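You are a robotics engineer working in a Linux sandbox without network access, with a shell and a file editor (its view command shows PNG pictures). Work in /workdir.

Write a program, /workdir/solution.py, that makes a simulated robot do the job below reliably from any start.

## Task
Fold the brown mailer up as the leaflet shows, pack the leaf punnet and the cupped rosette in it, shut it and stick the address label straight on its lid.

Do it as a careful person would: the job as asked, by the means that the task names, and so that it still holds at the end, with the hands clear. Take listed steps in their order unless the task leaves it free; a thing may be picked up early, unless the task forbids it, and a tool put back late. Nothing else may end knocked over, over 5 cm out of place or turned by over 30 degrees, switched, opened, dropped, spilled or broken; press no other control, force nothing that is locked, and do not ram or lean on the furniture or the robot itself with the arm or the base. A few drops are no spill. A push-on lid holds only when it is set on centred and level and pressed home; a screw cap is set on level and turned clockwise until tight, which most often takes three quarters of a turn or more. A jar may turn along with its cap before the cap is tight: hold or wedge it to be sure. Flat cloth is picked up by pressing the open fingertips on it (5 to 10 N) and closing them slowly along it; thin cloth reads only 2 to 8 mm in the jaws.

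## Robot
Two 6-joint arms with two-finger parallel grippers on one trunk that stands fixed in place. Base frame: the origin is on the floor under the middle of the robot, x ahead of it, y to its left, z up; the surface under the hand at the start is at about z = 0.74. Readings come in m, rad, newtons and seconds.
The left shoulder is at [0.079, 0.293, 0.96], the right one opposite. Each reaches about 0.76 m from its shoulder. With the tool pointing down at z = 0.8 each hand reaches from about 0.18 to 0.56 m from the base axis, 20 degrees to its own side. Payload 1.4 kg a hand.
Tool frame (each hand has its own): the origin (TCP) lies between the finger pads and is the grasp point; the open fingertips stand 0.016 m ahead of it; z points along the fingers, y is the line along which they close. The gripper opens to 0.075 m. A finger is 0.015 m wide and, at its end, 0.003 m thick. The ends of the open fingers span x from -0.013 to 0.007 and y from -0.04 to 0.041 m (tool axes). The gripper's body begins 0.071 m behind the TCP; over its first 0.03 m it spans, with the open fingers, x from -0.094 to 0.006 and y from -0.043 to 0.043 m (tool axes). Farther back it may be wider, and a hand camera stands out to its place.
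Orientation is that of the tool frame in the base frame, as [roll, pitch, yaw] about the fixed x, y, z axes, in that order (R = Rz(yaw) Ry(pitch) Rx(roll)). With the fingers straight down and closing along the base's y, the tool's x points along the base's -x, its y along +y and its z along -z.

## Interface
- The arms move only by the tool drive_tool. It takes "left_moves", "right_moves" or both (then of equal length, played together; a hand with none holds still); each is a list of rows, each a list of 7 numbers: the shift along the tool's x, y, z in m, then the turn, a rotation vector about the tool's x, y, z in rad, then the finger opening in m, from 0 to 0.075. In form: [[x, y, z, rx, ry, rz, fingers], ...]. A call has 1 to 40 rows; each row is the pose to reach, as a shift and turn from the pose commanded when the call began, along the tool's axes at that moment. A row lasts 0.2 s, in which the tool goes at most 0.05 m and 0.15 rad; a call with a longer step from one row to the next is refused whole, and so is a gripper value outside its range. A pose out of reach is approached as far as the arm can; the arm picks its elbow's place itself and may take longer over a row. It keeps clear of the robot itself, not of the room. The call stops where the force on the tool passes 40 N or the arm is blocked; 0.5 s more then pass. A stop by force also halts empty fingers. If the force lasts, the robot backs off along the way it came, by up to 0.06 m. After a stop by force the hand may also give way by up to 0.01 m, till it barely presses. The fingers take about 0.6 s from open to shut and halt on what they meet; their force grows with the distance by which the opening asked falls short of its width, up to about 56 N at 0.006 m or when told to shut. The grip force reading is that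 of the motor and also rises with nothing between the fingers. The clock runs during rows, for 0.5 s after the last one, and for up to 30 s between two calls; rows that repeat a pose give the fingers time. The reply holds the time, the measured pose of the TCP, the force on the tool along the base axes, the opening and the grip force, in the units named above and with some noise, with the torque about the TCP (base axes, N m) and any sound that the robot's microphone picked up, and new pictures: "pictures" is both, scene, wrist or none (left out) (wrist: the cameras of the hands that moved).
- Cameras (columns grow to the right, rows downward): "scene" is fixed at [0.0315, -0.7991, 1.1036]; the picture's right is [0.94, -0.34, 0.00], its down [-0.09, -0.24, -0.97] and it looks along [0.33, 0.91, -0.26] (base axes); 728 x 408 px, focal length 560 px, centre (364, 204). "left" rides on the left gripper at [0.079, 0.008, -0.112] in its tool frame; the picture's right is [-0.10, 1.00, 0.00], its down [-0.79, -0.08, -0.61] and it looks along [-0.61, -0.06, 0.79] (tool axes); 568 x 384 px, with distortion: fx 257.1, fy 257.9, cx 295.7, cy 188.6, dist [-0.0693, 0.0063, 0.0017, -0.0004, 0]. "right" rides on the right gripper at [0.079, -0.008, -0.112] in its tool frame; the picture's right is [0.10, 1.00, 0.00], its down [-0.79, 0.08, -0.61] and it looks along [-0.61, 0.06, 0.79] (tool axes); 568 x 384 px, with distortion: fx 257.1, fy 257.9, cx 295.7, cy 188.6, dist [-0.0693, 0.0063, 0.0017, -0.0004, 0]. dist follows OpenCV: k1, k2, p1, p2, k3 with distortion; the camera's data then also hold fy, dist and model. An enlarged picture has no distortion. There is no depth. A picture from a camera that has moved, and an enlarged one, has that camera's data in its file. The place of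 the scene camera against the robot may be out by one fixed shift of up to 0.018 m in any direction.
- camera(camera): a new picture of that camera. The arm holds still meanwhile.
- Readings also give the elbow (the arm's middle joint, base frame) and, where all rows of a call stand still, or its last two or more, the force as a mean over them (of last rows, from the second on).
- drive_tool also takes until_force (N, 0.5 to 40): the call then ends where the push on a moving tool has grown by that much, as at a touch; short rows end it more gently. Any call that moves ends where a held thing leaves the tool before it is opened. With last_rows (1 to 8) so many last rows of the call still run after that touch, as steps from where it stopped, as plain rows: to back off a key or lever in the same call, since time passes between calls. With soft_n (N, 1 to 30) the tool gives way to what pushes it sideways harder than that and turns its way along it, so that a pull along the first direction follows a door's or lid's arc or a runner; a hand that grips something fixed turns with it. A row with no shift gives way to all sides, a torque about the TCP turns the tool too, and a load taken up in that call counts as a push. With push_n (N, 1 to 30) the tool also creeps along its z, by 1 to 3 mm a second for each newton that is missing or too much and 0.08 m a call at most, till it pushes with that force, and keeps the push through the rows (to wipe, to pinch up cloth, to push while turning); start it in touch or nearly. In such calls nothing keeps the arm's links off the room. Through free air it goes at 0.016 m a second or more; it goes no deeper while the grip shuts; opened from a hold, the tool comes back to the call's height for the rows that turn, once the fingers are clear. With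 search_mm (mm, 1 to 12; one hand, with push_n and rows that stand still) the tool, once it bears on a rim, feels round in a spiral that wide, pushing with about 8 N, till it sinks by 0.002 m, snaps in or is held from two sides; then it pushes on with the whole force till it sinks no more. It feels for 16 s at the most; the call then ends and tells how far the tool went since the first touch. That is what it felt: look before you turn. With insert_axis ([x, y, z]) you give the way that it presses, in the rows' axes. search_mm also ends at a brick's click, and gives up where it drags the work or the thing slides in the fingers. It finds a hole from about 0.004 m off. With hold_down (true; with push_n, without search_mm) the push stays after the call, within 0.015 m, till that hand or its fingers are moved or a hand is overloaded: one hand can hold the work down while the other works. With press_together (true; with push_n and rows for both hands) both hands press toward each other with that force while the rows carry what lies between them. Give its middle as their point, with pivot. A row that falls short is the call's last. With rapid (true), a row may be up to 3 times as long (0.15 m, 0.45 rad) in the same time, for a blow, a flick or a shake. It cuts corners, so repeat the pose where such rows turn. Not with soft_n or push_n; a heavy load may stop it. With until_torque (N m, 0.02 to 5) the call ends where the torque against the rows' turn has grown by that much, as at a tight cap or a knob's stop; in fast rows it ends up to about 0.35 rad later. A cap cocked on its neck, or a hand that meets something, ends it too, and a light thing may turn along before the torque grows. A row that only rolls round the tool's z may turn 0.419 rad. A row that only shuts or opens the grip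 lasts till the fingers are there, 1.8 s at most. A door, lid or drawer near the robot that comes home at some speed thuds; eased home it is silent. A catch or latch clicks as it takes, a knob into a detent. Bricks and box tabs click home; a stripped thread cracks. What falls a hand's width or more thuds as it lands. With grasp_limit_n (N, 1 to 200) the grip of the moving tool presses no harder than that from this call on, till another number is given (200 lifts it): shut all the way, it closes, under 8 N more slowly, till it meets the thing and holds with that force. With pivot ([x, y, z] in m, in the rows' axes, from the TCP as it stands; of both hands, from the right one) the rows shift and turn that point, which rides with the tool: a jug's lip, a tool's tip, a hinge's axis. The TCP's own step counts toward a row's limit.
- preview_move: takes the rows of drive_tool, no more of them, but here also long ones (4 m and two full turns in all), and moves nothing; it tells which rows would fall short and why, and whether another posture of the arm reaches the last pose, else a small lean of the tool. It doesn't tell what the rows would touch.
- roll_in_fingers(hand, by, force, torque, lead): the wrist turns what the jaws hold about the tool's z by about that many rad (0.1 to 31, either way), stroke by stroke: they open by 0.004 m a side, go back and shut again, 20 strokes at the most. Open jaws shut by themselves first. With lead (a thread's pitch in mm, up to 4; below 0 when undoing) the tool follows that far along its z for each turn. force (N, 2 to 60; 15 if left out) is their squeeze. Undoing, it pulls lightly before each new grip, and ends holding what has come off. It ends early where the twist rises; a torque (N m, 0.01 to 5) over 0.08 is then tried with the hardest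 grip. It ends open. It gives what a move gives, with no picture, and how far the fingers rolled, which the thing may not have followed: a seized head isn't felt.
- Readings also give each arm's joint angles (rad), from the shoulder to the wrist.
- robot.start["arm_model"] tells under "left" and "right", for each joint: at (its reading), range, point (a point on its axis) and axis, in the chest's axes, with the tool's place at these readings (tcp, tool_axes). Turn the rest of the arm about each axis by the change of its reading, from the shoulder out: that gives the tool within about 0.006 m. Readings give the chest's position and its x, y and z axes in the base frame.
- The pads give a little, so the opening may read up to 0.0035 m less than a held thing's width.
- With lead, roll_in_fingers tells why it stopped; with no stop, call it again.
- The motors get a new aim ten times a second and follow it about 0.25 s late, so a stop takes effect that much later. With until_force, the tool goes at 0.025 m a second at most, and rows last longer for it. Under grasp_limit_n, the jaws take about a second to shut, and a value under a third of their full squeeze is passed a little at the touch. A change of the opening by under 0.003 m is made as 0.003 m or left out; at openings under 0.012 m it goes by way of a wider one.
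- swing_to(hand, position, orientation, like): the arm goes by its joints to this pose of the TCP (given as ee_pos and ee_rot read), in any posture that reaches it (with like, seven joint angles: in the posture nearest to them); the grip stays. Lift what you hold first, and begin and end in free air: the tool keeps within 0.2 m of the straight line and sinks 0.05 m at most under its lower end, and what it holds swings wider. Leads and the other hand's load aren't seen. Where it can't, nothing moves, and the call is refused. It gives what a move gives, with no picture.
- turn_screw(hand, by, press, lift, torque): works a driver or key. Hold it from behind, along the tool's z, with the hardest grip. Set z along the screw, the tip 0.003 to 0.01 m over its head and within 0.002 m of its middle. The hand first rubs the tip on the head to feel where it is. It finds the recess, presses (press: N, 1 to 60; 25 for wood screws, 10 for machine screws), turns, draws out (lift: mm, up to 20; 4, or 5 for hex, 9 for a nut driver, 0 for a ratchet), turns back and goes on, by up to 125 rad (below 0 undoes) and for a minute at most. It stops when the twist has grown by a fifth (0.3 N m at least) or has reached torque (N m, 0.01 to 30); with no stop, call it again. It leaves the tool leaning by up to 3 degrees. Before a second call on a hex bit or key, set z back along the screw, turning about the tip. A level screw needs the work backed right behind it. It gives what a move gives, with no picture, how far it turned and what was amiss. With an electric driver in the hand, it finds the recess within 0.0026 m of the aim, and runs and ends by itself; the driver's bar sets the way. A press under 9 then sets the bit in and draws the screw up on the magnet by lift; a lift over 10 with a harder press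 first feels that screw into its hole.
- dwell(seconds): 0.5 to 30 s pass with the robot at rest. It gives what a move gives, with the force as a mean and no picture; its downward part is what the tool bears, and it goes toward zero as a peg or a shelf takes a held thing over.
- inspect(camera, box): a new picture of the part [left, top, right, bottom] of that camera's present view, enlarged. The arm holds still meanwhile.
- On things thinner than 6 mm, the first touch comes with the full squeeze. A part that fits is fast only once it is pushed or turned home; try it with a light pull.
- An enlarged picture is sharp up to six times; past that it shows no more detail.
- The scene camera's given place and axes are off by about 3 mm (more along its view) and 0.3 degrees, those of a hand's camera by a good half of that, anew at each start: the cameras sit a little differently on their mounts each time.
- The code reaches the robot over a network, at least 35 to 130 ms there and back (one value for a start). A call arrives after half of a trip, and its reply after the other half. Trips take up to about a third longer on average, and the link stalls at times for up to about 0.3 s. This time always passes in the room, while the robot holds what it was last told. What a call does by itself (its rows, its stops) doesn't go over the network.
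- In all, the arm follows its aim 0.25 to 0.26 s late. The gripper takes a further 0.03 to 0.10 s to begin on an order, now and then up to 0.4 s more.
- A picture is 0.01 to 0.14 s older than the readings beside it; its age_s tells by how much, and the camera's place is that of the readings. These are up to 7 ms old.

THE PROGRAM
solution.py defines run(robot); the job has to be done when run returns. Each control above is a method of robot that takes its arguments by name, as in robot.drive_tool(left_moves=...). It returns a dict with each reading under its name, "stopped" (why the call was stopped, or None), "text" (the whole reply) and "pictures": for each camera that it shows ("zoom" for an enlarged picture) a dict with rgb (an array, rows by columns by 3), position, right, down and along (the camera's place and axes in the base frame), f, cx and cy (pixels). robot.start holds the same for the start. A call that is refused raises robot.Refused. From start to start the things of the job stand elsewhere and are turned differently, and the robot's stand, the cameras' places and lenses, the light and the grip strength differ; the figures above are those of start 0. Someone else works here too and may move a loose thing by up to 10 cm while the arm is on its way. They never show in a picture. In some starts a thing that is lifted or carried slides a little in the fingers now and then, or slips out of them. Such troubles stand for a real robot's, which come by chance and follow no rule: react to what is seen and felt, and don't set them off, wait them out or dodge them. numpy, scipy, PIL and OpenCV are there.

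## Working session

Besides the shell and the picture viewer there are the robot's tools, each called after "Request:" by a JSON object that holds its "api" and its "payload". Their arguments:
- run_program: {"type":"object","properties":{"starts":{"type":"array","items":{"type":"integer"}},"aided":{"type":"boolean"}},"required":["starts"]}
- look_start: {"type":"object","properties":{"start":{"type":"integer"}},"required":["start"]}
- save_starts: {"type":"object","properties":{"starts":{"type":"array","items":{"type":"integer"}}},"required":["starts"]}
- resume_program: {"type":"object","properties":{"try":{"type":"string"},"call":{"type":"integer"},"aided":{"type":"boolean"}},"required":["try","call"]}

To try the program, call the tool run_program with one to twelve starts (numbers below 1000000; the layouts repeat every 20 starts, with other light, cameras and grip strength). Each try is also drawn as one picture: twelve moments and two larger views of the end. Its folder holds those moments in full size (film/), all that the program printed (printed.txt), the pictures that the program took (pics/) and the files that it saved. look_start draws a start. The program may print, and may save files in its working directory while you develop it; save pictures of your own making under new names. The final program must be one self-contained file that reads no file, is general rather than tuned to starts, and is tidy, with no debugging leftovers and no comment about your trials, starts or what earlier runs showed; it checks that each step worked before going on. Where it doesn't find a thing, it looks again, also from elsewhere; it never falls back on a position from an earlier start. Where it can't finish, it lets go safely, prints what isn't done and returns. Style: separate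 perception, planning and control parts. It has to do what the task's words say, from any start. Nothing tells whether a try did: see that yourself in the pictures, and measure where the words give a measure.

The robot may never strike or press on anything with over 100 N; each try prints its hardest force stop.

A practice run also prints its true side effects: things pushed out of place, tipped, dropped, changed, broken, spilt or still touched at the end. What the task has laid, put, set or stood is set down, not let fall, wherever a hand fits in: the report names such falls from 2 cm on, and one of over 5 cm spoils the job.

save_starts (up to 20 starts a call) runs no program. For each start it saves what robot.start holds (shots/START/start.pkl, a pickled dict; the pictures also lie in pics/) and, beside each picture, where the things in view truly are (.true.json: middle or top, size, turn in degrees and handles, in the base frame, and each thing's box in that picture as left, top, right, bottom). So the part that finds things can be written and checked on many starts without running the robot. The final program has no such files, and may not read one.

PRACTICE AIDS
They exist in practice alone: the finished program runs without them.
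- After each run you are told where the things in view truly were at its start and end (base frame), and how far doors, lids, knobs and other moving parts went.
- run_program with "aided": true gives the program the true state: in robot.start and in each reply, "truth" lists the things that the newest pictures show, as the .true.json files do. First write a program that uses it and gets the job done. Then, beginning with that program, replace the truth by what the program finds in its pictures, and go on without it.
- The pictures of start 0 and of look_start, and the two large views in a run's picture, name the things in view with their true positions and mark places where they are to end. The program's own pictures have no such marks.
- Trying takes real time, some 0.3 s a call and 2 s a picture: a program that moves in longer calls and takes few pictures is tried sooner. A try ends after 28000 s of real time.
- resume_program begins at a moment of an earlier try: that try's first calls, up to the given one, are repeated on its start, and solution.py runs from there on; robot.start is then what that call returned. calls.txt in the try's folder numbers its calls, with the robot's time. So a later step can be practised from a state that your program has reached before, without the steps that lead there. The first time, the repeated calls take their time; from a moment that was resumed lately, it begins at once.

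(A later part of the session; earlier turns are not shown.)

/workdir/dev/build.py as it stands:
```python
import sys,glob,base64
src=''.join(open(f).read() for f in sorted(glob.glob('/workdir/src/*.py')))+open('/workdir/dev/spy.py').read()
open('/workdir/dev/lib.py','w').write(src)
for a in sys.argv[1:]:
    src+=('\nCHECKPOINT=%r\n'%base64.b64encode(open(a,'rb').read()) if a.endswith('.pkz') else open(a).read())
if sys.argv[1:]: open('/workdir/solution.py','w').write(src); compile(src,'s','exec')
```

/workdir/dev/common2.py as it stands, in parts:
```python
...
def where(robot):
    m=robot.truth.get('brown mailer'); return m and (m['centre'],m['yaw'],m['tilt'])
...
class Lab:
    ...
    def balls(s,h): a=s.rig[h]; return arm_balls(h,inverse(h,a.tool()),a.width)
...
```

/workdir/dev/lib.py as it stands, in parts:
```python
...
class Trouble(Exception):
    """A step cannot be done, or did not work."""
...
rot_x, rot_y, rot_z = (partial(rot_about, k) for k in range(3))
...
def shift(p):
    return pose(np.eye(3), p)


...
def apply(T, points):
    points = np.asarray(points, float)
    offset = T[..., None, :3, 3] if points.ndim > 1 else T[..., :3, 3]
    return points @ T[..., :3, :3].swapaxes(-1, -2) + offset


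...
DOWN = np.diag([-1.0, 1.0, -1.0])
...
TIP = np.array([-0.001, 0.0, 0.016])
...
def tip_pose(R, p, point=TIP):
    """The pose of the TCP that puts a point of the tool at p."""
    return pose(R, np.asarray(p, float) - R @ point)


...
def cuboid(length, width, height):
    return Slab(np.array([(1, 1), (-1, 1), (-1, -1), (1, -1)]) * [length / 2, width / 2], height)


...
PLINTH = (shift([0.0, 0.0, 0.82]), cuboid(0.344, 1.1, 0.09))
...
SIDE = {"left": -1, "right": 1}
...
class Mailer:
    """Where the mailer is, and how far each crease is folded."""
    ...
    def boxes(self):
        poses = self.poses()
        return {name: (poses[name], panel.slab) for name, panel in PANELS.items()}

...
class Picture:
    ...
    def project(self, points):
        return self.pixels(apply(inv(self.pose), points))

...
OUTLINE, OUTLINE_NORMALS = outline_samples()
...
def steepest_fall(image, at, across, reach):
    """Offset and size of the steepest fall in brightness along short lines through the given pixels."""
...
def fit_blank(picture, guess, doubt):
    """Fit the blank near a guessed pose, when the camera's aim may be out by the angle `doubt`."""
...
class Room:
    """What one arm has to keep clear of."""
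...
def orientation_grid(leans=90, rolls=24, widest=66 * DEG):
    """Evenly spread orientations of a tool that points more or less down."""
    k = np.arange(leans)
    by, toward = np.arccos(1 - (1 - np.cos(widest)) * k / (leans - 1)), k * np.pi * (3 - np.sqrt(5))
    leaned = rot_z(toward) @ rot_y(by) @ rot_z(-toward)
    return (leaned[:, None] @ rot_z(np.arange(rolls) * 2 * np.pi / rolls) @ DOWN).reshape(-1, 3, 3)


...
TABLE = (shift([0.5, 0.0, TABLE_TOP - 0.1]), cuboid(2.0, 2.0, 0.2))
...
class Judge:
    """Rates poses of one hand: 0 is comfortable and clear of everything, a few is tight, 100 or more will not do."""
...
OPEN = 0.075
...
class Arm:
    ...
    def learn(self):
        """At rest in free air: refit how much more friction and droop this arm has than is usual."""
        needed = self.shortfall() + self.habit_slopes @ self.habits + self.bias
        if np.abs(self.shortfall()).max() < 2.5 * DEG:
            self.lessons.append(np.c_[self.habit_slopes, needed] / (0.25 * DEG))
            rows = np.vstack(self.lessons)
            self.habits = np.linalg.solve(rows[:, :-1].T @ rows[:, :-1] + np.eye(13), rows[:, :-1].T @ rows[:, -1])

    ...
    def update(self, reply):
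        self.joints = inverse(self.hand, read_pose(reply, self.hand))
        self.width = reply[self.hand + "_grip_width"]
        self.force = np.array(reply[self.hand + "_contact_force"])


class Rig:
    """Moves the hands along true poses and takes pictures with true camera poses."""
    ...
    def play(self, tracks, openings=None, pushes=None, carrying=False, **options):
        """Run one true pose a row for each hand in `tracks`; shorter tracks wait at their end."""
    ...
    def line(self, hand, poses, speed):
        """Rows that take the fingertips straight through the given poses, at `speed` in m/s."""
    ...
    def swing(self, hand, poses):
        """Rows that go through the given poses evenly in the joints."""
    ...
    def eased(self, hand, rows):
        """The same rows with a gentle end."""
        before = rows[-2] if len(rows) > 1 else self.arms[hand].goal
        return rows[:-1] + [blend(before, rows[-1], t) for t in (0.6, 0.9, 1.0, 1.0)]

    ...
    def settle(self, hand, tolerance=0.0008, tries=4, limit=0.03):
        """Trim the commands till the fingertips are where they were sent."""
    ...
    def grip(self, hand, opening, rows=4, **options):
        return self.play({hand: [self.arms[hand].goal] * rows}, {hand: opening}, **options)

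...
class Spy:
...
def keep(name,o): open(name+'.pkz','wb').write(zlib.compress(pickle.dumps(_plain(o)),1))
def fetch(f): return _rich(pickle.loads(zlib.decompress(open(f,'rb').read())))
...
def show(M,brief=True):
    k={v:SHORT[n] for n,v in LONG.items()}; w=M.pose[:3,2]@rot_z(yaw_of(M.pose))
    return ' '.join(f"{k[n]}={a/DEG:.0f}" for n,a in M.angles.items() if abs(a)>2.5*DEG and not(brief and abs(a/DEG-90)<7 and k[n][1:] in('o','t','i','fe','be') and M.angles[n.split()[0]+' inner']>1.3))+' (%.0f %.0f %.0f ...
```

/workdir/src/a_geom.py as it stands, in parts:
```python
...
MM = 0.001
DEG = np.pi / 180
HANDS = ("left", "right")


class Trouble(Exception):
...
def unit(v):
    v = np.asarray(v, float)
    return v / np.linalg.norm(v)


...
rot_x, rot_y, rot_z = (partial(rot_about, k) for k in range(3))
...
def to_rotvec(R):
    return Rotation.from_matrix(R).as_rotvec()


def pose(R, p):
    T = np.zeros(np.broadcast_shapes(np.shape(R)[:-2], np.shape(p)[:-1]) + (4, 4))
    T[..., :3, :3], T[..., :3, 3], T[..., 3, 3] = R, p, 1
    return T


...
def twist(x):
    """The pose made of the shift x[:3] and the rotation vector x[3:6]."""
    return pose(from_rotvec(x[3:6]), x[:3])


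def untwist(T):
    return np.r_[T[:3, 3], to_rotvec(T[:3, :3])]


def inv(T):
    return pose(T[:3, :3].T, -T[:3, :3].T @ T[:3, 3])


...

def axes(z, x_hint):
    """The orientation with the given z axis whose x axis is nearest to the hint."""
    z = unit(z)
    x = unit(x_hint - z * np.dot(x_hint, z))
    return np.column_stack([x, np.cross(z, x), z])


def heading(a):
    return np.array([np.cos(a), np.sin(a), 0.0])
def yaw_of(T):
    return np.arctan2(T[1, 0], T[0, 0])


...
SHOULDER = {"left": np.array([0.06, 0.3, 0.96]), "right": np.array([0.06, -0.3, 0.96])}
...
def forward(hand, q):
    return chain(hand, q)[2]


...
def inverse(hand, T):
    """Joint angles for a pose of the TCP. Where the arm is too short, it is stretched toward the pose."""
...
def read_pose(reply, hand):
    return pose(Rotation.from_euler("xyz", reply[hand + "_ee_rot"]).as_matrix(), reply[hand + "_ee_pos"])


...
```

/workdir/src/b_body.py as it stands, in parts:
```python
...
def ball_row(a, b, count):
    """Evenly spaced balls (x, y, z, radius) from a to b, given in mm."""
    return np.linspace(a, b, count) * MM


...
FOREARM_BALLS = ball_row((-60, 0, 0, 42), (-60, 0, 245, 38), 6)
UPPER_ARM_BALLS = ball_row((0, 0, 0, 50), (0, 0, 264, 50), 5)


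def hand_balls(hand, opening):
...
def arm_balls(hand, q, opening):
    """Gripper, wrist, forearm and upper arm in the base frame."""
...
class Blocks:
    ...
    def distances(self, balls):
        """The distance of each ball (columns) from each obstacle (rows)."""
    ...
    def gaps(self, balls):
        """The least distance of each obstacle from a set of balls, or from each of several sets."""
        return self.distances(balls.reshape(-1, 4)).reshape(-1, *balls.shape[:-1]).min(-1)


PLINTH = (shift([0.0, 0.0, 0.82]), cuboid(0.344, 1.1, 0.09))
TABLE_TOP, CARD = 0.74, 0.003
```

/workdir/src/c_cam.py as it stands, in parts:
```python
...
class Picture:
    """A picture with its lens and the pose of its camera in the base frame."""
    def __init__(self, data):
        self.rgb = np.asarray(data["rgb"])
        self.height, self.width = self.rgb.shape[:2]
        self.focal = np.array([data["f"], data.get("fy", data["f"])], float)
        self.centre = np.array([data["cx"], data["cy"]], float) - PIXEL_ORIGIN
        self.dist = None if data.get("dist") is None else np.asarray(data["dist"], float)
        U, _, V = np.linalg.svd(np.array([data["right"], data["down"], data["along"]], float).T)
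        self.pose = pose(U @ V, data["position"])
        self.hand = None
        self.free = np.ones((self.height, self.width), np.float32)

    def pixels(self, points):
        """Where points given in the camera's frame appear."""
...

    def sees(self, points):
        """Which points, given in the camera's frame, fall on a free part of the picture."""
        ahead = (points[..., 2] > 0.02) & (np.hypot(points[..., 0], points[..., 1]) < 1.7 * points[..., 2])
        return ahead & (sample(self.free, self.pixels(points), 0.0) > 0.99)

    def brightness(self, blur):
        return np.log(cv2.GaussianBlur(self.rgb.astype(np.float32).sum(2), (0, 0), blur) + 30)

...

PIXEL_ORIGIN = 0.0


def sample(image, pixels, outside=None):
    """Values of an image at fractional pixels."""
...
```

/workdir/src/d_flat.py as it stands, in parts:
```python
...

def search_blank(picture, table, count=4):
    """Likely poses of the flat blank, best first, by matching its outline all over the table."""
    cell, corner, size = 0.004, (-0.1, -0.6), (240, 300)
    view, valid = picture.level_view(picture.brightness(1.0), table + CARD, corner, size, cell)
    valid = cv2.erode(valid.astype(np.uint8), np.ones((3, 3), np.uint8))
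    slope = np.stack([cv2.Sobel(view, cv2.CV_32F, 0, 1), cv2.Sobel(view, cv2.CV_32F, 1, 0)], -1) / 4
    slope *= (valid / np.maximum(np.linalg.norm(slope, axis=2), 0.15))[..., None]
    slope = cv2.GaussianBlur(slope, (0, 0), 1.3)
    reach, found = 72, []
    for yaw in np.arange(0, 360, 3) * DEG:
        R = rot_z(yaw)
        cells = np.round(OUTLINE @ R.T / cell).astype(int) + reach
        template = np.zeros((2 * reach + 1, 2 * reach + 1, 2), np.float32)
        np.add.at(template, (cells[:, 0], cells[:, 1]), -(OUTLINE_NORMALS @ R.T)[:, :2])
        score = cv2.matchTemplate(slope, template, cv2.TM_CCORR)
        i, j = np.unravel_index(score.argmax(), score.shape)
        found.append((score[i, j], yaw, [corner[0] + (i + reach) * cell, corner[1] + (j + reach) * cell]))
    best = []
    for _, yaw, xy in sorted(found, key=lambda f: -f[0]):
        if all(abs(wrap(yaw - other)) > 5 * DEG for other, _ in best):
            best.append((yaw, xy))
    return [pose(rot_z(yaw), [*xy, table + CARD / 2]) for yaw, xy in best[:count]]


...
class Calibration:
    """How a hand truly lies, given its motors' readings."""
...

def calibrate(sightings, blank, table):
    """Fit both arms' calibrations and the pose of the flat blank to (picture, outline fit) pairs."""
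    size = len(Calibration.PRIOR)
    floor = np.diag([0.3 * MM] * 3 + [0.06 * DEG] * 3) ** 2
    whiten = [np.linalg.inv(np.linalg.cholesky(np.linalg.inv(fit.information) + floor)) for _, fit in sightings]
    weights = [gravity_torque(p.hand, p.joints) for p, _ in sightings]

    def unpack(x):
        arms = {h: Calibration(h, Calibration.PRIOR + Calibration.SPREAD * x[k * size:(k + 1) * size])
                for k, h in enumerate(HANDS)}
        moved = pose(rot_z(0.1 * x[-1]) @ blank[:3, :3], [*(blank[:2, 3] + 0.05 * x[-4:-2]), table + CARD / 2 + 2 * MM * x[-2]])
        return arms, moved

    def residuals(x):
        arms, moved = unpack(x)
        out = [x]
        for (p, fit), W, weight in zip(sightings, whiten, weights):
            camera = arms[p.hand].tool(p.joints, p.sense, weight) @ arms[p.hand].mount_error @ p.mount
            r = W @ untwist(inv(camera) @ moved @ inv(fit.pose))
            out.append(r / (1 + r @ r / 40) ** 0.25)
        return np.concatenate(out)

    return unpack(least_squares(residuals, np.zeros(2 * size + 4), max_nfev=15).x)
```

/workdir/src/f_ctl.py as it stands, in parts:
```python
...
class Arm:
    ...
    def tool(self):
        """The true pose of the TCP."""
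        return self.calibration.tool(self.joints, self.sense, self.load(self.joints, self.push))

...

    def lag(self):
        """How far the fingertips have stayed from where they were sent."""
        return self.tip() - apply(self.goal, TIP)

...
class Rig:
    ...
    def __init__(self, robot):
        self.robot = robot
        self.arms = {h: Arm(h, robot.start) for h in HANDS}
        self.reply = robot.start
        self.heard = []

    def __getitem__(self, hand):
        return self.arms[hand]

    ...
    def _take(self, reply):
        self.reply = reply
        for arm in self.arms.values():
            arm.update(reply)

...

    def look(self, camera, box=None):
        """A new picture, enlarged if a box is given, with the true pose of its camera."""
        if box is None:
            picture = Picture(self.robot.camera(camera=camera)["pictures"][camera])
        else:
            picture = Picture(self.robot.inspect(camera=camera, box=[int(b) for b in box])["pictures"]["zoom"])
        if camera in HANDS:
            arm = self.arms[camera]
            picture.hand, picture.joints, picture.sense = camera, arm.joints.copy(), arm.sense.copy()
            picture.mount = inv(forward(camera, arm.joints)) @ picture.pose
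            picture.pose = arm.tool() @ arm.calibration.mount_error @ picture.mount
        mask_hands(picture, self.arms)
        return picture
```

```bash
cd /workdir; python3 - <<'E'
import re
p='src/a_geom.py'; s=open(p).read()
s=s.replace('HANDS = ("left", "right")\n','HANDS = ("left", "right")\nOTHER = {"left": "right", "right": "left"}\n')
s=s.replace('''    return np.r_[T[:3, 3], to_rotvec(T[:3, :3])]''','''    return np.concatenate([T[..., :3, 3], to_rotvec(T[..., :3, :3])], -1)''')
s=s.replace('''def inv(T):
    return pose(T[:3, :3].T, -T[:3, :3].T @ T[:3, 3])
''','''inv = np.linalg.inv


def level_pose(x, y, z, yaw):
    return pose(rot_z(yaw), np.stack(np.broadcast_arrays(x, y, z), -1))


def grid(*ranges):
    """All combinations of the values, one array for each range."""
    return [values.ravel() for values in np.meshgrid(*ranges)]
''')
s=s.replace('''def axes(z, x_hint):
    """The orientation with the given z axis whose x axis is nearest to the hint."""
    z = unit(z)
    x = unit(x_hint - z * np.dot(x_hint, z))
    return np.column_stack([x, np.cross(z, x), z])


''','')
s=s.replace("    return np.arctan2(T[1, 0], T[0, 0])","    return np.arctan2(T[..., 1, 0], T[..., 0, 0])")
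open(p,'w').write(s)

p='src/b_body.py'; s=open(p).read()
s=s.replace('''UPPER_ARM_BALLS = ball_row((0, 0, 0, 50), (0, 0, 264, 50), 5)
''','''UPPER_ARM_BALLS = ball_row((0, 0, 0, 50), (0, 0, 264, 50), 5)
ARM_FEET = np.vstack([ball_row((0, 0, -80, 55), (0, 0, -20, 60), 3) + [*SHOULDER[hand], 0] for hand in HANDS])
''')
s=s.replace('''        return self.distances(balls.reshape(-1, 4)).reshape(-1, *balls.shape[:-1]).min(-1)
''','''        return self.distances(balls.reshape(-1, 4)).reshape(-1, *balls.shape[:-1]).min(-1)

    def cover(self, eye, points):
        """Which points are hidden from the eye."""
        rays, hidden = (points - eye).T.astype(np.float32), np.zeros(len(points), bool)
        for planes, half in zip(self.planes, self.half):
            planes = np.vstack([planes[0] * sign - [0, 0, 0, half] for sign in (1, -1)] + [planes[1:]])
            closing = planes[:, :3] @ rays
            at = -(planes @ [*eye, 1])[:, None] / np.where(closing == 0, 1e-9, closing)
            hidden |= np.where(closing < 0, at, 0).max(0) < np.where(closing < 0, 1, at).min(0, initial=1)
        return hidden
''')
open(p,'w').write(s)

p='src/c_cam.py'; s=open(p).read()
s=s.replace(" - PIXEL_ORIGIN","").replace("PIXEL_ORIGIN = 0.0\n\n\n","")
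s=s.replace('''        self.hand = None
        self.free = np.ones((self.height, self.width), np.float32)
''','''        self.depth = np.full((self.height, self.width), 9, np.float32)
''')
s=s.replace('''    def sees(self, points):
        """Which points, given in the camera's frame, fall on a free part of the picture."""
        ahead = (points[..., 2] > 0.02) & (np.hypot(points[..., 0], points[..., 1]) < 1.7 * points[..., 2])
        return ahead & (sample(self.free, self.pixels(points), 0.0) > 0.99)
''','''    def hide(self, balls):
        """Note how far each pixel sees before it meets one of the balls."""
        rays = self.rays(np.stack(np.meshgrid(np.arange(1.5, self.width, 4), np.arange(1.5, self.height, 4)), -1))
        centres, radii = balls[:, :3] - self.pose[:3, 3], balls[:, 3] + 1.5 * MM
        along = rays @ centres.T / np.linalg.norm(rays, axis=2, keepdims=True)
        met = (along > radii) & ((centres ** 2).sum(1) - along ** 2 < radii ** 2)
        depth = cv2.erode(np.where(met, along - radii, 9).min(2).astype(np.float32), np.ones((2, 2), np.uint8))
        self.depth = cv2.resize(depth, (self.width, self.height), interpolation=cv2.INTER_NEAREST)
        self.depth[:4] = self.depth[-4:] = self.depth[:, :4] = self.depth[:, -4:] = 0

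    def sees(self, points):
        """Which points, given in the camera's frame, are in the picture and not behind the robot."""
        ahead = (points[..., 2] > 0.02) & (np.hypot(points[..., 0], points[..., 1]) < 1.7 * points[..., 2])
        return ahead & (sample(self.depth, self.pixels(points), 0.0) > np.linalg.norm(points, axis=-1))
''')
open(p,'w').write(s)

p='src/d_flat.py'; s=open(p).read()
s=s.replace("def search_blank(picture, table, count=4):","def search_blank(picture, count=4):").replace("picture.brightness(1.0), table + CARD,","picture.brightness(1.0), TABLE_TOP + CARD,").replace("return [pose(rot_z(yaw), [*xy, table + CARD / 2]) for yaw, xy in best[:count]]","return [level_pose(*xy, TABLE_TOP + CARD / 2, yaw) for yaw, xy in best[:count]]")
s=s[:s.index("def calibrate(")]+'''class Sighting:
    """The flat blank as a camera saw it; `stay` counts the places where the blank has lain."""

    def __init__(self, picture, fit, stay):
        self.picture, self.blank, self.stay = picture, fit.pose, stay
        floor = np.diag([0.3 * MM] * 3 + [0.06 * DEG] * 3) ** 2
        self.whiten = inv(np.linalg.cholesky(inv(fit.information) + floor))


def calibrate(sightings, blanks):
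    """Fit both arms' calibrations and the blank's pose at each stay; also tell the misfit of each sighting."""
    size = len(Calibration.PRIOR)
    table = {hand: [np.array(column) for column in zip(*(
        (k, s.picture.joints, s.picture.sense, s.picture.load, s.picture.mount, inv(s.blank), s.whiten, s.stay)
        for k, s in enumerate(sightings) if s.picture.hand == hand))] for hand in HANDS}
    blanks = np.array(blanks)

    def unpack(x):
        arms = {hand: Calibration(hand, Calibration.PRIOR + Calibration.SPREAD * x[k * size:(k + 1) * size])
                for k, hand in enumerate(HANDS)}
        dx, dy, turn = x[2 * size + 1:].reshape(3, -1)
        return arms, level_pose(blanks[:, 0, 3] + 0.1 * dx, blanks[:, 1, 3] + 0.1 * dy,
                                TABLE_TOP + CARD / 2 + 2 * MM * x[2 * size], yaw_of(blanks) + 0.3 * turn)

    def errors(x):
        arms, moved = unpack(x)
        found = np.zeros((len(sightings), 6))
        for hand in filter(table.get, HANDS):
            k, joints, sense, load, mount, seen, whiten, stay = table[hand]
            cameras = arms[hand].tool(joints, sense, load) @ arms[hand].mount_error @ mount
            found[k] = (whiten @ untwist(inv(cameras) @ moved[stay] @ seen)[..., None])[..., 0]
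        return found

    def residuals(x):
        found = errors(x)
        return np.r_[x, (found / (1 + (found ** 2).sum(1, keepdims=True) / 40) ** 0.25).ravel()]

    x = least_squares(residuals, np.zeros(2 * size + 1 + 3 * len(blanks)), max_nfev=25).x
    return *unpack(x), np.linalg.norm(errors(x), axis=1)


def place_camera(sighting, blank):
    """The correction to the pose of the fixed camera, in its own frame, that makes it see the blank where it is."""
    spread = np.array([12 * MM] * 3 + [0.3 * DEG] * 3)

    def residuals(x):
        seen = inv(sighting.picture.pose @ twist(x * spread)) @ blank
        return np.r_[x, sighting.whiten @ untwist(seen @ inv(sighting.blank))]

    return twist(least_squares(residuals, np.zeros(6)).x * spread)
'''
open(p,'w').write(s)

p='src/f_ctl.py'; s=open(p).read()
s=s[:s.index("    def look(self")]+'''    def look(self, camera, box=None):
        """A new picture, enlarged if a box is given, with the true pose of its camera."""
        if box is None:
            picture = Picture(self.robot.camera(camera=camera)["pictures"][camera])
        else:
            picture = Picture(self.robot.inspect(camera=camera, box=[int(b) for b in box])["pictures"]["zoom"])
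        picture.hand = camera if camera in HANDS else None
        if picture.hand:
            arm = self.arms[camera]
            picture.joints, picture.sense, picture.load = arm.joints, arm.sense, arm.load(arm.joints, arm.push)
            picture.mount = inv(forward(camera, arm.joints)) @ picture.pose
        picture.pose = self.camera(camera).pose
        picture.hide(np.vstack([ARM_FEET, *(arm.balls() for arm in self.arms.values())]))
        return picture

    def camera(self, name):
        """A camera's lens, at the pose that it now has."""
        camera = copy.copy(self.lenses[name])
        if name in HANDS:
            camera.pose = self.arms[name].tool() @ self.arms[name].calibration.mount_error @ self.mounts[name]
        return camera
'''
s=s.replace('''        self.reply = robot.start
        self.heard = []
''','''        self.reply = robot.start
        self.lenses = {name: Picture(data) for name, data in robot.start["pictures"].items()}
        self.mounts = {hand: inv(read_pose(robot.start, hand)) @ self.lenses[hand].pose for hand in HANDS}
        self.clicks = 0
''')
s=s.replace('''        self.reply = reply
        for arm in self.arms.values():''','''        self.reply = reply
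        self.clicks += "heard: click" in reply["text"]
        for arm in self.arms.values():''')
s=s.replace('''    def lag(self):''','''    def balls(self):
        return arm_balls(self.hand, inverse(self.hand, self.tool()), self.width)

    def recalibrate(self, calibration):
        self.calibration = calibration
        self.goal = calibration.tool(self.aim, 0)

    def lag(self):''')
open(p,'w').write(s)
E
grep -h "heard" runs/065_start1/log.txt runs/063_start1/log.txt | sort | uniq -c | head; grep -h -m3 "left the tool" runs/0[6-9]*/log.txt | head -3; python3 - <<'E'
import json,glob
f=sorted(glob.glob('/workdir/runs/005_start1/pics/*zoom*.json'))[:1]; print(f, open(f[0]).read()[:700])
import cv2; print(cv2.imread(f[0].replace('.json','.png')).shape)
E
```

```text
      2 heard: click
stopped in row 5 (left hand): the held thing left the tool; the commanded pose is now the measured one
stopped in row 5 (left hand): the held thing left the tool; the commanded pose is now the measured one
stopped in row 5 (right hand): the held thing left the tool; the commanded pose is now the measured one
['/workdir/runs/005_start1/pics/057_zoom.json'] {"position": [0.257, -0.8939, 1.1738], "right": [0.9901, -0.1403, 0.0], "down": [-0.0514, -0.363, -0.9304], "along": [0.1305, 0.9212, -0.3667], "f": 1332.8, "cx": 301.6, "cy": 292.8, "age_s": 0.02}
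(408, 728, 3)
```

```bash
cd /workdir; cat > src/b_scene.py <<'E'


# ======================================================================
# The things round the mailer
# ======================================================================

BOARD_TOP, FEEDER_TOP, LEAFLET_LEAN = 0.752, 0.815, 30 * DEG
LABEL_SIZE = np.array([62, 72]) * MM
SHAPES = {
    "leaflet": (pose(rot_x(-LEAFLET_LEAN), np.zeros(3)) @ shift([0, 0.01, 0.16]), cuboid(0.44, 0.02, 0.32)),
    "feeder": (shift([0, 0.047, -0.038]), cuboid(0.12, 0.118, 0.075)),
    "label": (np.eye(4), cuboid(*LABEL_SIZE, 0.002)),
    "board": (shift([0, 0, -0.006]), cuboid(0.13, 0.22, 0.012)),
    "punnet": (shift([0, 0, 0.0085]), cuboid(0.085, 0.052, 0.017)),
    "rosette": (shift([0, 0, 0.0115]), cuboid(0.048, 0.048, 0.023))}
UNEXPLORED = {"table top": (shift([0.5, 0, TABLE_TOP]), cuboid(2, 2, 0.17)),
              "far side": (level_pose(0.53, 0, TABLE_TOP, -np.pi / 2) @ SHAPES["leaflet"][0], cuboid(2, 0.02, 0.32))}


class Scene:
    """Where the mailer and the other things are, as far as is known."""

    def __init__(self):
        self.mailer = Mailer(level_pose(0.32, 0, TABLE_TOP + CARD / 2, -np.pi / 2))
        self.places = {}
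        self.explored = False

    def things(self, without=()):
        found = {name: (T @ SHAPES[name][0], SHAPES[name][1]) for name, T in self.places.items() if name not in without}
        return found if self.explored else found | UNEXPLORED
E
cat > src/k_hands.py <<'E'


# ======================================================================
# Control: moves and strokes in the scene
# ======================================================================

NO_ARM = np.array([[0, 0, 0, 0.001]])


class Hands:
    """Plans moves that keep clear of the scene, and carries them out."""

    def __init__(self, rig, scene):
        self.rig, self.scene = rig, scene

    def judge(self, hand, other_arm=None, without=()):
        other_arm = self.rig[OTHER[hand]].balls() if other_arm is None else other_arm
        return Judge(self.rig[hand], self.scene.things(without), other_arm)

    def room(self, hand, opening):
        blocks = {"table": TABLE, "plinth": PLINTH} | self.scene.things() | self.scene.mailer.boxes()
        return Room(hand, blocks, self.rig[OTHER[hand]].balls(), opening)

    def go(self, hand, T, opening=None, settle=True, room=0.015):
        """Go to a pose through free air. The jaws shut before they leave, or open once they have room."""
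        arm = self.rig[hand]
        opening = arm.opening if opening is None else opening
        if opening < arm.opening - 0.003:
            self.rig.grip(hand, opening, rows=3)
        space = self.room(hand, max(opening, arm.width))
        way = space.way(inverse(hand, arm.goal), inverse(hand, T), room)
        rows = self.rig.eased(hand, self.rig.swing(hand, [forward(hand, q) for q in way]))
        gaps = [min(space.gaps(inverse(hand, row)).min(), 0.008) for row in rows]
        if not self.rig.play({hand: rows}, {hand: [arm.opening] * np.argmax(gaps) + [opening]}, {hand: np.zeros(3)}):
            raise Trouble(f"the {hand} arm was stopped on its way")
        arm.learn()
        if settle:
            self.rig.settle(hand, 0.0015, 2)
            arm.learn()
            arm.bias = np.zeros(6)

    def park(self, hand, opening=None):
        s = SIDE[hand]
        self.go(hand, tip_pose(rot_z(s * 0.5) @ DOWN, [0.31, -s * 0.37, 1.02]), opening, settle=False)
E
cat > src/l_eye.py <<'E'


# ======================================================================
# Perception: where to look, and keeping the scene up to date
# ======================================================================

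VIEW_WAYS = orientation_grid(40, 16, 52 * DEG)


class Eye:
    def __init__(self, hands):
        self.hands, self.rig, self.scene = hands, hands.rig, hands.scene
        self.sightings, self.blanks = [], []

    def viewpoints(self, hand, target, distances, above_centre=0.36):
        """Poses of a hand whose camera looks at the target past the fingers, and what each costs."""
        sight = unit([0, -above_centre, 1])
        poses = np.concatenate([tip_pose(VIEW_WAYS, target, apply(self.rig.mounts[hand], sight * d)) for d in distances])
        return poses, self.hands.judge(hand).cost(poses, self.rig[hand].width, self.scene.mailer.boxes())

    def look_down_at(self, hand, target, distance, bearing=None):
        """A picture of the target from above, or from the side toward which `bearing` points."""
        poses, cost = self.viewpoints(hand, target, [distance, 1.2 * distance])
        away = apply(poses, self.rig.mounts[hand][:3, 3]) - target
        away /= np.linalg.norm(away, axis=1, keepdims=True)
        travel = np.abs(inverse(hand, poses) - self.rig[hand].joints).max(1)
        cost += 30 * (1 - away @ unit(Z if bearing is None else bearing)) + 0.5 * travel
        if cost.min() > 50:
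            raise Trouble(f"the {hand} hand finds no place to look from")
        self.hands.go(hand, poses[cost.argmin()], settle=False)
        return self.rig.look(hand)

    def sight_blank(self, picture):
        """Find the flat blank in a hand's picture, and refit the calibration and the blank's place to it."""
        fit = fit_blank(picture, self.scene.mailer.pose, 3.2 * DEG)
        if not fit.good:
            fit = max((fit_blank(picture, guess, 0) for guess in search_blank(picture)), key=lambda f: f.matched)
        if not fit.good:
            return False
        seen = picture.pose @ fit.pose
        for blanks in [self.blanks] * bool(self.blanks) + [self.blanks + [seen]]:
            sightings = self.sightings + [Sighting(picture, fit, len(blanks) - 1)]
            calibrations, blanks, misfits = calibrate(sightings, blanks)
            print(picture.hand, fit.matched, round(fit.share, 2), len(blanks), misfits.round(0))
            if misfits.max() < 12:
                break
        self.sightings, self.blanks = sightings, list(blanks)
        self.scene.mailer = Mailer(blanks[-1])
        for hand in HANDS:
            self.rig[hand].recalibrate(calibrations[hand])
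        return True

    def calibrate_arm(self, hand, count=9):
        """Look at the blank from postures that differ as much as they can."""
        targets = [[0.33, -SIDE[hand] * y, TABLE_TOP] for y in (0.02, -0.08, 0.12)]
        if not any(self.sight_blank(self.look_down_at(hand, target, 0.33)) for target in targets):
            raise Trouble("the flat mailer was not found")
        tried = [self.rig[hand].joints]
        while sum(s.picture.hand == hand for s in self.sightings) < count:
            if len(tried) > 2 * count:
                raise Trouble(f"the {hand} arm could not be calibrated")
            poses, cost = self.viewpoints(hand, apply(self.scene.mailer.pose, [0, 0.03, 0]), [0.25, 0.3], 0.25)
            joints = inverse(hand, poses)
            novelty = np.linalg.norm((joints[:, None] - tried) * [2, 2, 2, 1.5, 1.5, 0.7], axis=2).min(1)
            self.hands.go(hand, poses[np.argmax(np.minimum(novelty, 0.6 * len(tried)) - 0.3 * cost)], settle=False)
            tried.append(self.rig[hand].joints)
            self.sight_blank(self.rig.look(hand))

    def zoom(self, name, points):
        """A picture of a camera, enlarged to show the points."""
        camera = self.rig.camera(name)
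        size = np.array([camera.width, camera.height])
        at = np.clip(camera.project(points), 0, size)
        half = size * np.clip(((at.max(0) - at.min(0) + 16) / size).max(), 0.17, 1) / 2
        middle = np.clip((at.max(0) + at.min(0)) / 2, half, size - half)
        return self.rig.look(name, [*(middle - half), *(middle + half)])

    def place_scene_camera(self):
        blank = self.scene.mailer.pose
        for _ in range(2):
            picture = self.zoom("scene", apply(blank, OUTLINE))
            fit = fit_blank(picture, blank, 1.6 * DEG)
            print('scene', fit.matched, round(fit.share, 2))
            if fit.good:
                self.rig.lenses["scene"].pose = picture.pose @ place_camera(Sighting(picture, fit, 0), blank)
E
cat > dev/g1.py <<'E'
import time
def run(robot):
    robot=Spy(robot); rig=Rig(robot); scene=Scene(); hands=Hands(rig,scene); eye=Eye(hands); pics={}; T={}
    def note(n,p): pics[n]=p; T.update(robot.truth)
    for h in HANDS: hands.park(h,OPEN)
    for h in HANDS:
        eye.calibrate_arm(h); s=SIDE[h]
        note(h+' over',eye.look_down_at(h,[.42,-s*.32,.78],.33))
        t=robot.truth
        for n in (['leaf punnet','cupped rosette'] if h=='left' else ['address label']):
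            if n in t: note(n,eye.look_down_at(h,t[n]['centre'],.22)); note(n+' zoom',eye.zoom(h,np.array(t[n]['centre'])+[[.07,.07,0],[-.07,-.07,0],[.07,-.07,0],[-.07,.07,0]]))
            else: print('not in view',n)
        note(h+' far',eye.look_down_at(h,[.6,-s*.05,.76],.45,[-1,-s*.4,1]))
        hands.park(h)
    c0=rig.camera('scene').pose; eye.place_scene_camera(); note('scene',rig.look('scene')); print('cam',untwist(inv(c0)@rig.camera('scene').pose)*1000)
    for p in pics.values():
        if p.hand: c=rig[p.hand].calibration; p.pose=c.tool(p.joints,p.sense,p.load)@c.mount_error@p.mount
    keep('pics',(pics,T,scene.mailer,[s for s in eye.sightings])); print(show(scene.mailer),T['brown mailer']['centre'],T['brown mailer']['yaw'],robot.calls)
E
cd dev; sed -i 's/^LABEL_SIZE, LABEL_PINCH, LABEL_PLACE, LID_TOP = .*/LABEL_PINCH, LABEL_PLACE, LID_TOP = -23, 25, 63.5/' ../src/j_label.py; python3 build.py g1.py
```

```text
(no output)
```

Request:
{"api": "run_program", "payload": {"starts": [0], "aided": true}}

```text
start 0: the program ran to its end; ended at 175 s after 62 calls; force stops 0; side effects: none; picture: runs/096_start0/film.png
truly, at the start (base frame, m): brown mailer middle [0.26, -0.028, 0.741], turned -127.0 degrees; leaf punnet middle [0.474, 0.295, 0.76], turned 32.0 degrees; brown mailer inside top [0.263, -0.03, 0.743], turned -127.0 degrees; cupped rosette middle [0.421, 0.38, 0.763], turned 32.0 degrees; address label middle [0.339, -0.344, 0.815], turned -90.0 degrees; brown mailer back wall middle [0.324, -0.077, 0.741], turned to -0.0 degrees (shut 90.0, open 0.0); brown mailer right back ear middle [0.262, -0.156, 0.741], turned to 0.0 degrees (shut 90.0, open 0.0); brown mailer left inner wall middle [0.371, 0.119,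 0.741], turned to -0.0 degrees (shut 90.0, open 0.0); brown mailer lid middle [0.387, -0.124, 0.741], turned to -0.0 degrees (shut 90.0, open 0.0); brown mailer right lid wing middle [0.329, -0.2, 0.741], turned to 0.0 degrees (shut 90.0, open 0.0); brown mailer left wall top middle [0.35, 0.092, 0.741], turned to -0.0 degrees (shut 90.0, open 0.0); brown mailer right outer wall middle [0.19, -0.12, 0.741], turned to -0.0 degrees (shut 90.0, open 0.0); brown mailer left outer wall middle [0.329, 0.064, 0.741], turned to -0.0 degrees (shut 90.0, open 0.0); brown mailer left front ear middle [0.258, 0.101, 0.741], turned to -0.0 degrees (shut 90.0, open 0.0); brown mailer tuck flap middle [0.447, -0.17, 0.741], turned to -0.0 degrees (shut 90.0, open 0.0); brown mailer left back ear middle [0.384, 0.005, 0.741], turned to 0.0 degrees (shut 90.0, open 0.0)
truly, at the end (base frame, m): brown mailer middle [0.26, -0.028, 0.741], turned -127.0 degrees; leaf punnet middle [0.474, 0.295, 0.76], turned 32.0 degrees; brown mailer inside top [0.263, -0.03, 0.743], turned -127.0 degrees; cupped rosette middle [0.421, 0.38, 0.763], turned 32.0 degrees; address label middle [0.339, -0.344, 0.815], turned -90.0 degrees; label feeder middle [0.386, -0.343, 0.777], turned -90.0 degrees; small brown potting board middle [0.447, 0.337, 0.746], turned 32.0 degrees; brown mailer right lid wing middle [0.329, -0.2, 0.741], turned to 0.0 degrees (shut 90.0, open 0.0); brown mailer right back ear middle [0.262, -0.156, 0.741], turned to 0.0 degrees (shut 90.0, open 0.0); brown mailer tuck flap middle [0.447, -0.17, 0.741], turned to -0.0 degrees (shut 90.0, open 0.0); brown mailer right inner wall middle [0.149, -0.174, 0.741], turned to -0.0 degrees (shut 90.0, open 0.0); brown mailer lid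 middle [0.387, -0.124, 0.741], turned to -0.0 degrees (shut 90.0, open 0.0); brown mailer right wall top middle [0.169, -0.147, 0.741], turned to -0.0 degrees (shut 90.0, open 0.0); brown mailer left inner wall middle [0.371, 0.119, 0.741], turned to -0.0 degrees (shut 90.0, open 0.0); brown mailer right outer wall middle [0.19, -0.12, 0.741], turned to -0.0 degrees (shut 90.0, open 0.0); brown mailer left front ear middle [0.258, 0.101, 0.741], turned to -0.0 degrees (shut 90.0, open 0.0)
truly, parts that move: brown mailer back wall turns from 90 (shut) to 0 (open) degrees: -0 at the start, -0 to -0 on the way, -0 at the end; brown mailer right back ear turns from 90 (shut) to 0 (open) degrees: 0 at the start, 0 to 0 on the way, 0 at the end; brown mailer left inner wall turns from 90 (shut) to 0 (open) degrees: -0 at the start, -0 to -0 on the way, -0 at the end; brown mailer lid turns from 90 (shut) to 0 (open) degrees: -0 at the start, -0 to -0 on the way, -0 at the end; brown mailer right lid wing turns from 90 (shut) to 0 (open) degrees: 0 at the start, 0 to 0 on the way, 0 at the end; brown mailer left wall top turns from 90 (shut) to 0 (open) degrees: -0 at the start, -0 to -0 on the way, -0 at the end; brown mailer right outer wall turns from 90 (shut) to 0 (open) degrees: -0 at the start, -0 to -0 on the way, -0 at the end; brown mailer left outer wall turns from 90 (shut) to 0 (open) degrees: -0 at the start, -0 to -0 on the way, -0 at the end
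left 329 0.82 1 [0.]
left 293 0.91 1 [0. 0.]
left 269 0.77 1 [1. 1. 2.]
left 304 0.89 1 [1. 1. 2. 1.]
left 216 0.75 1 [3. 1. 4. 1. 4.]
left 296 0.85 1 [4. 3. 5. 1. 3. 4.]
left 296 0.83 1 [4. 3. 5. 1. 2. 4. 3.]
left 256 0.79 1 [4. 2. 6. 2. 3. 5. 3. 5.]
left 301 0.83 1 [5. 2. 6. 2. 3. 5. 2. 6. 3.]
right 314 0.87 1 [5. 2. 6. 2. 3. 5. 2. 6. 3. 0.]
right 302 0.96 1 [5. 2. 6. 2. 3. 5. 2. 6. 3. 1. 0.]
right 228 0.77 1 [5. 2. 6. 2. 3. 5. 2. 5. 3. 2. 1. 2.]
right 246 0.76 1 [5. 2. 6. 2. 3. 5. 3. 5. 3. 3. 2. 2. 3.]
right 295 0.87 1 [5. 2. 6. 2. 3. 5. 3. 5. 3. 4. 2. 2. 3. 3.]
right 329 0.82 1 [5. 2. 6. 3. 3. 5. 3. 5. 3. 3. 2. 2. 4. 4. 2.]
right 289 0.86 1 [5. 2. 6. 3. 3. 5. 3. 5. 3. 2. 2. 2. 4. 4. 2. 2.]
right 169 0.68 1 [5. 2. 6. 3. 3. 5. 3. 5. 3. 3. 3. 2. 4. 4. 2. 2. 4.]
right 318 0.92 1 [5. 2. 6. 3. 3. 5. 3. 5. 3. 3. 4. 2. 6. 4. 2. 2. 4. 3.]
scene 283 0.66
scene 285 0.68
cam [-2.83  6.82 -0.26 -3.75 -4.51  6.32]
 (257 -29 -1 -127.1) [0.26, -0.028, 0.741] -127.0 62
```

```bash
cd /workdir/dev; cat > c2.py <<'E'
from lib import *
import sys
pics,T,M,S=fetch(f'../runs/{sys.argv[1]}/pics.pkz')
cal,bl,mis=calibrate(S,[M.pose]); B=bl[-1]; t=T['brown mailer']; Bt=level_pose(*t['centre'][:2],.7415,t['yaw']*DEG)
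print(B[:3,3]*1000,Bt[:3,3]*1000)
for h in HANDS: v=cal[h].values; print(h,v[:6]/DEG,v[6:12]/DEG,v[12:15]/DEG,v[15:18]*1000,v[18:]/DEG)
for s,m in zip(S,mis):
    p=s.picture; c=cal[p.hand]; tool=c.tool(p.joints,p.sense,p.load); seen=B@inv(s.blank)@inv(c.mount_error@p.mount)
    print(p.hand[0],p.joints,p.sense.round(0).astype(int),'tip',apply(inv(B),apply(tool,TIP)).round(2),'err',(apply(seen,TIP)-apply(tool,TIP))*1000,to_rotvec(tool[:3,:3].T@seen[:3,:3])/DEG,round(m,1))
E
python3 c2.py 096_start0; cd ../runs/096_start0/pics; ls *.png | tr '\n' ' '
```

```text
[256.57 -28.93 740.03] [260.  -28.  741.5]
left [ 0.28  0.23 -0.49  0.98 -0.6  -1.44] [0.14 0.09 0.02 0.09 0.06 0.1 ] [0.02 0.11 0.36] [-0.05  0.89  4.12] [-0.17 -0.16 -0.01]
right [ 0.01  0.28 -0.9   1.05  0.77 -2.59] [ 0.2   0.07 -0.01  0.07  0.15  0.07] [0.02 0.07 0.6 ] [-0.02  0.5   1.67] [ 0.05 -0.04 -0.01]
l [-1.11  0.27  1.75  1.02  1.31  1.65] [-1  1  1 -1 -1  1] tip [-0.07  0.    0.18] err [-1.81 -1.28 -0.49] [ 0.14  0.54 -0.11] 4.6
l [-0.96  0.64  1.43  1.07  1.59 -0.96] [ 1  1 -1  1  1 -1] tip [0.01 0.01 0.11] err [ 0.17 -0.04 -0.21] [-0.17 -0.19 -0.07] 2.4
l [-0.81  0.49  1.53  1.07  1.83  0.77] [ 1 -1  1  1  1  1] tip [-0.07  0.01  0.14] err [-1.65 -1.06  1.32] [-0.48  0.57 -0.12] 6.1
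l [-0.88  0.12  2.09  0.59  1.73 -0.88] [-1 -1  1 -1 -1 -1] tip [-0.01 -0.04  0.14] err [-0.51 -0.05 -0.82] [-0.05 -0.26  0.07] 2.6
l [-1.05 -0.1   2.44  0.24  1.54  1.73] [-1 -1  1 -1 -1  1] tip [-0.06 -0.02  0.14] err [-0.4  -0.89  0.28] [0.04 0.2  0.24] 2.5
l [-0.37  0.87  1.4   1.26  2.39 -0.96] [ 1  1 -1  1  1 -1] tip [-0.09  0.03  0.13] err [ 0.82 -1.27  1.69] [ 0.03 -0.4  -0.1 ] 5.2
l [-0.39  0.24  2.35  0.29  2.37 -1.65] [ 1  1  1 -1  1 -1] tip [-0.07 -0.02  0.13] err [-1.24 -0.48  0.48] [-0.03 -0.19  0.09] 3.0
l [-1.38  0.76  1.23  1.31  1.12  0.96] [-1  1 -1  1  1  1] tip [0.03 0.01 0.15] err [-1.33 -0.56 -1.8 ] [-0.01  0.54 -0.15] 4.9
l [-0.46  0.48  1.85  0.83  2.28 -1.61] [ 1  1  1 -1  1 -1] tip [-0.06  0.02  0.14] err [ 0.01 -1.16  1.37] [ 0.01 -0.3  -0.11] 3.4
r [ 1.05  0.06  1.73  1.15  1.78 -1.72] [ 1 -1  1 -1  1 -1] tip [-0.01  0.05  0.25] err [-0.64 -0.03 -0.81] [-0.07 -0.04  0.  ] 2.6
r [0.8  0.38 1.86 0.87 1.55 0.83] [-1  1  1 -1 -1  1] tip [0.01 0.02 0.1 ] err [-0.71  0.86 -0.28] [ 0.28 -0.21  0.1 ] 3.7
r [ 0.68  0.11  2.04  0.85  1.39 -0.85] [-1 -1  1 -1 -1 -1] tip [0.05 0.08 0.14] err [-0.74  0.03  0.67] [ 0.04  0.1  -0.  ] 2.2
r [ 0.71 -0.23  2.46  0.54  1.43  1.56] [ 1 -1  1 -1  1  1] tip [0.05 0.   0.14] err [-0.78  0.45 -0.62] [-0.45 -0.49 -0.25] 5.9
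r [ 1.13 -0.29  2.57  0.42  1.82 -1.63] [ 1  1  1 -1  1 -1] tip [0.05 0.04 0.14] err [ 0.24  1.04 -0.62] [-0.09  0.25 -0.24] 4.1
r [-0.    0.14  2.57  0.41  0.68  1.61] [ 1 -1  1 -1  1  1] tip [0.07 0.08 0.13] err [-0.61  0.29  0.65] [0.06 0.01 0.04] 2.5
r [0.15 0.59 1.82 1.12 0.83 1.61] [ 1  1 -1  1  1  1] tip [0.01 0.11 0.13] err [-0.14 -0.41  0.01] [-0.12  0.17 -0.06] 1.7
r [ 1.08  0.74  1.41  1.24  1.8  -0.41] [ 1  1  1  1  1 -1] tip [-0.01  0.02  0.1 ] err [-0.62  0.31 -0.53] [0.29 0.38 0.36] 4.2
r [ 0.32  0.58  1.64  1.2   1.02 -0.5 ] [-1  1  1 -1  1  1] tip [0.05 0.11 0.12] err [0.99 0.16 0.47] [ 0.12 -0.02  0.  ] 3.3
000_left.png 000_right.png 000_scene.png 005_left.png 008_left.png 011_left.png 014_left.png 017_left.png 020_left.png 022_left.png 025_left.png 028_left.png 030_left.png 033_left.png 034_zoom.png 036_left.png 037_zoom.png 040_left.png 045_right.png 048_right.png 051_right.png 054_right.png 058_right.png 062_right.png 064_right.png 067_right.png 069_right.png 072_right.png 074_right.png 075_zoom.png 077_right.png 080_zoom.png 081_zoom.png 082_scene.png 
```

```bash
cd /workdir/dev; cat >> c2.py <<'E'
tiles=[]
for k in (0,2,5,7,12,16):
    s=S[k]; p=s.picture; image=p.brightness(.7); at=p.pixels(apply(s.blank,OUTLINE)); out=p.pixels(apply(s.blank,OUTLINE+OUTLINE_NORMALS*MM))-at
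    along=p.pixels(apply(s.blank,OUTLINE+np.cross(OUTLINE_NORMALS,Z)*MM))-at; across=np.c_[-along[:,1],along[:,0]]/np.linalg.norm(along,axis=1,keepdims=True); across*=np.sign((out*across).sum(1,keepdims=True))
    off,fall=steepest_fall(image,at,across,2); im=np.ascontiguousarray(p.rgb[...,::-1]).copy(); ok=p.sees(apply(s.blank,OUTLINE))&(fall>.04)
    im[p.depth<.15]//=2
    for a,n,o in zip(at[ok],across[ok],off[ok]): cv2.line(im,tuple((a*16).astype(int)),tuple(((a+n*o*12)*16).astype(int)),(0,0,255) if o>0 else (255,0,0),1,cv2.LINE_AA,4)
    tiles.append(im)
    c=cal[p.hand]; tool=c.tool(p.joints,p.sense,p.load); seen=B@inv(s.blank)@inv(c.mount_error@p.mount); print(k,to_rotvec(seen[:3,:3]@tool[:3,:3].T)/DEG)
cv2.imwrite('a.png',np.vstack([np.hstack(tiles[:3]),np.hstack(tiles[3:])]))
E
python3 c2.py 096_start0 | tail -6
```

```text
0 [ 0.31 -0.44  0.17]
2 [ 0.6  -0.45  0.11]
5 [ 0.32 -0.23  0.1 ]
7 [ 0.3  -0.43  0.19]
12 [-0.05 -0.7   0.02]
16 [-0.36 -0.39 -0.28]
```

View /workdir/dev/a.png

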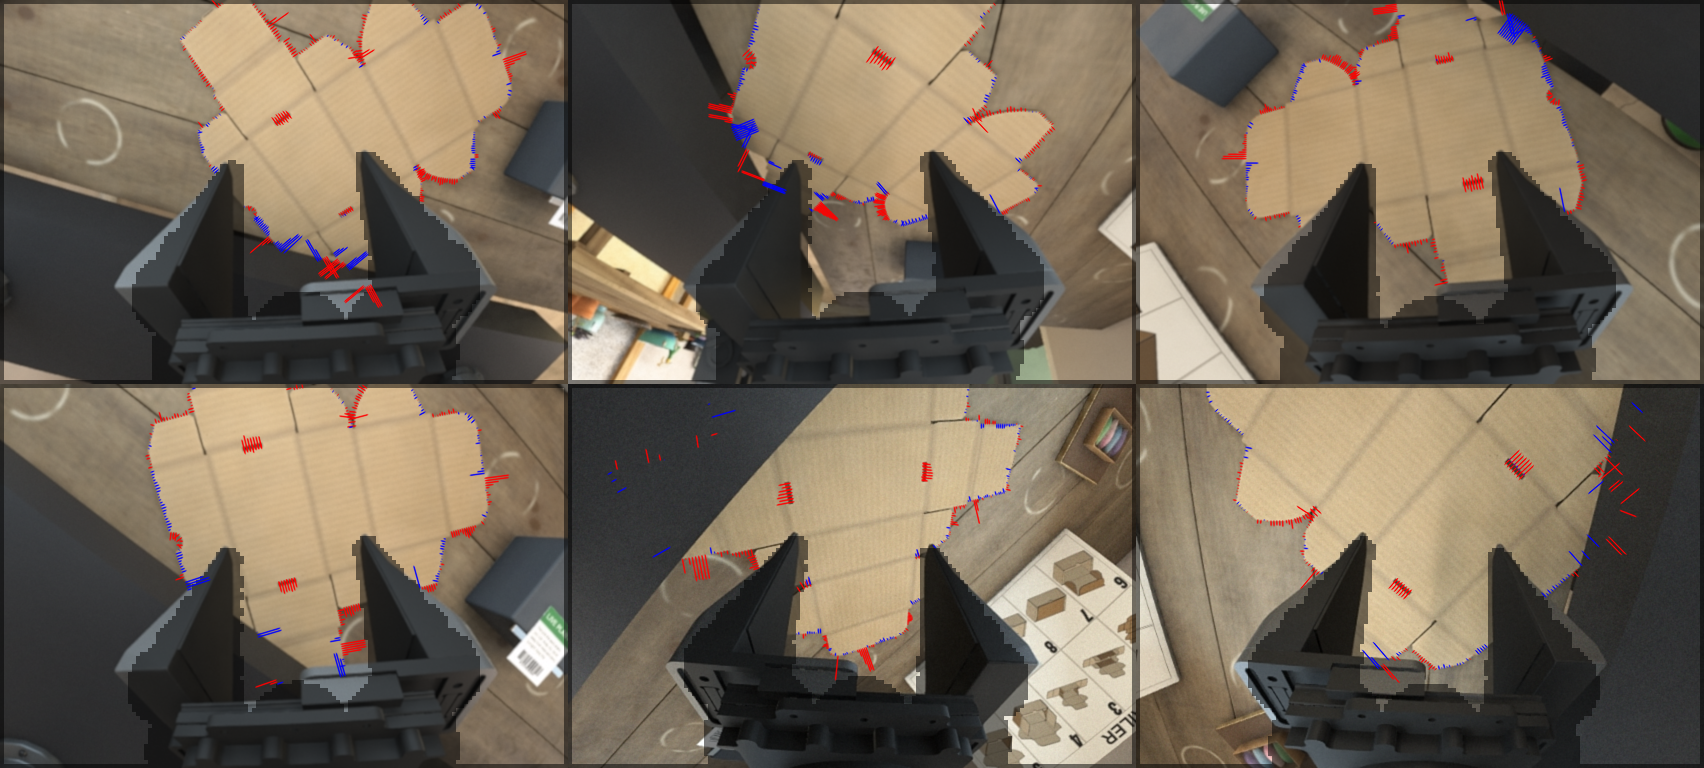

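```bash
cd /workdir; ls src
```

```text
a_geom.py
b_body.py
b_box.py
b_scene.py
c_cam.py
d_flat.py
e_plan.py
e_stroke.py
f_ctl.py
g_folds.py
h_goods.py
i_lid.py
j_label.py
k_hands.py
l_eye.py
```

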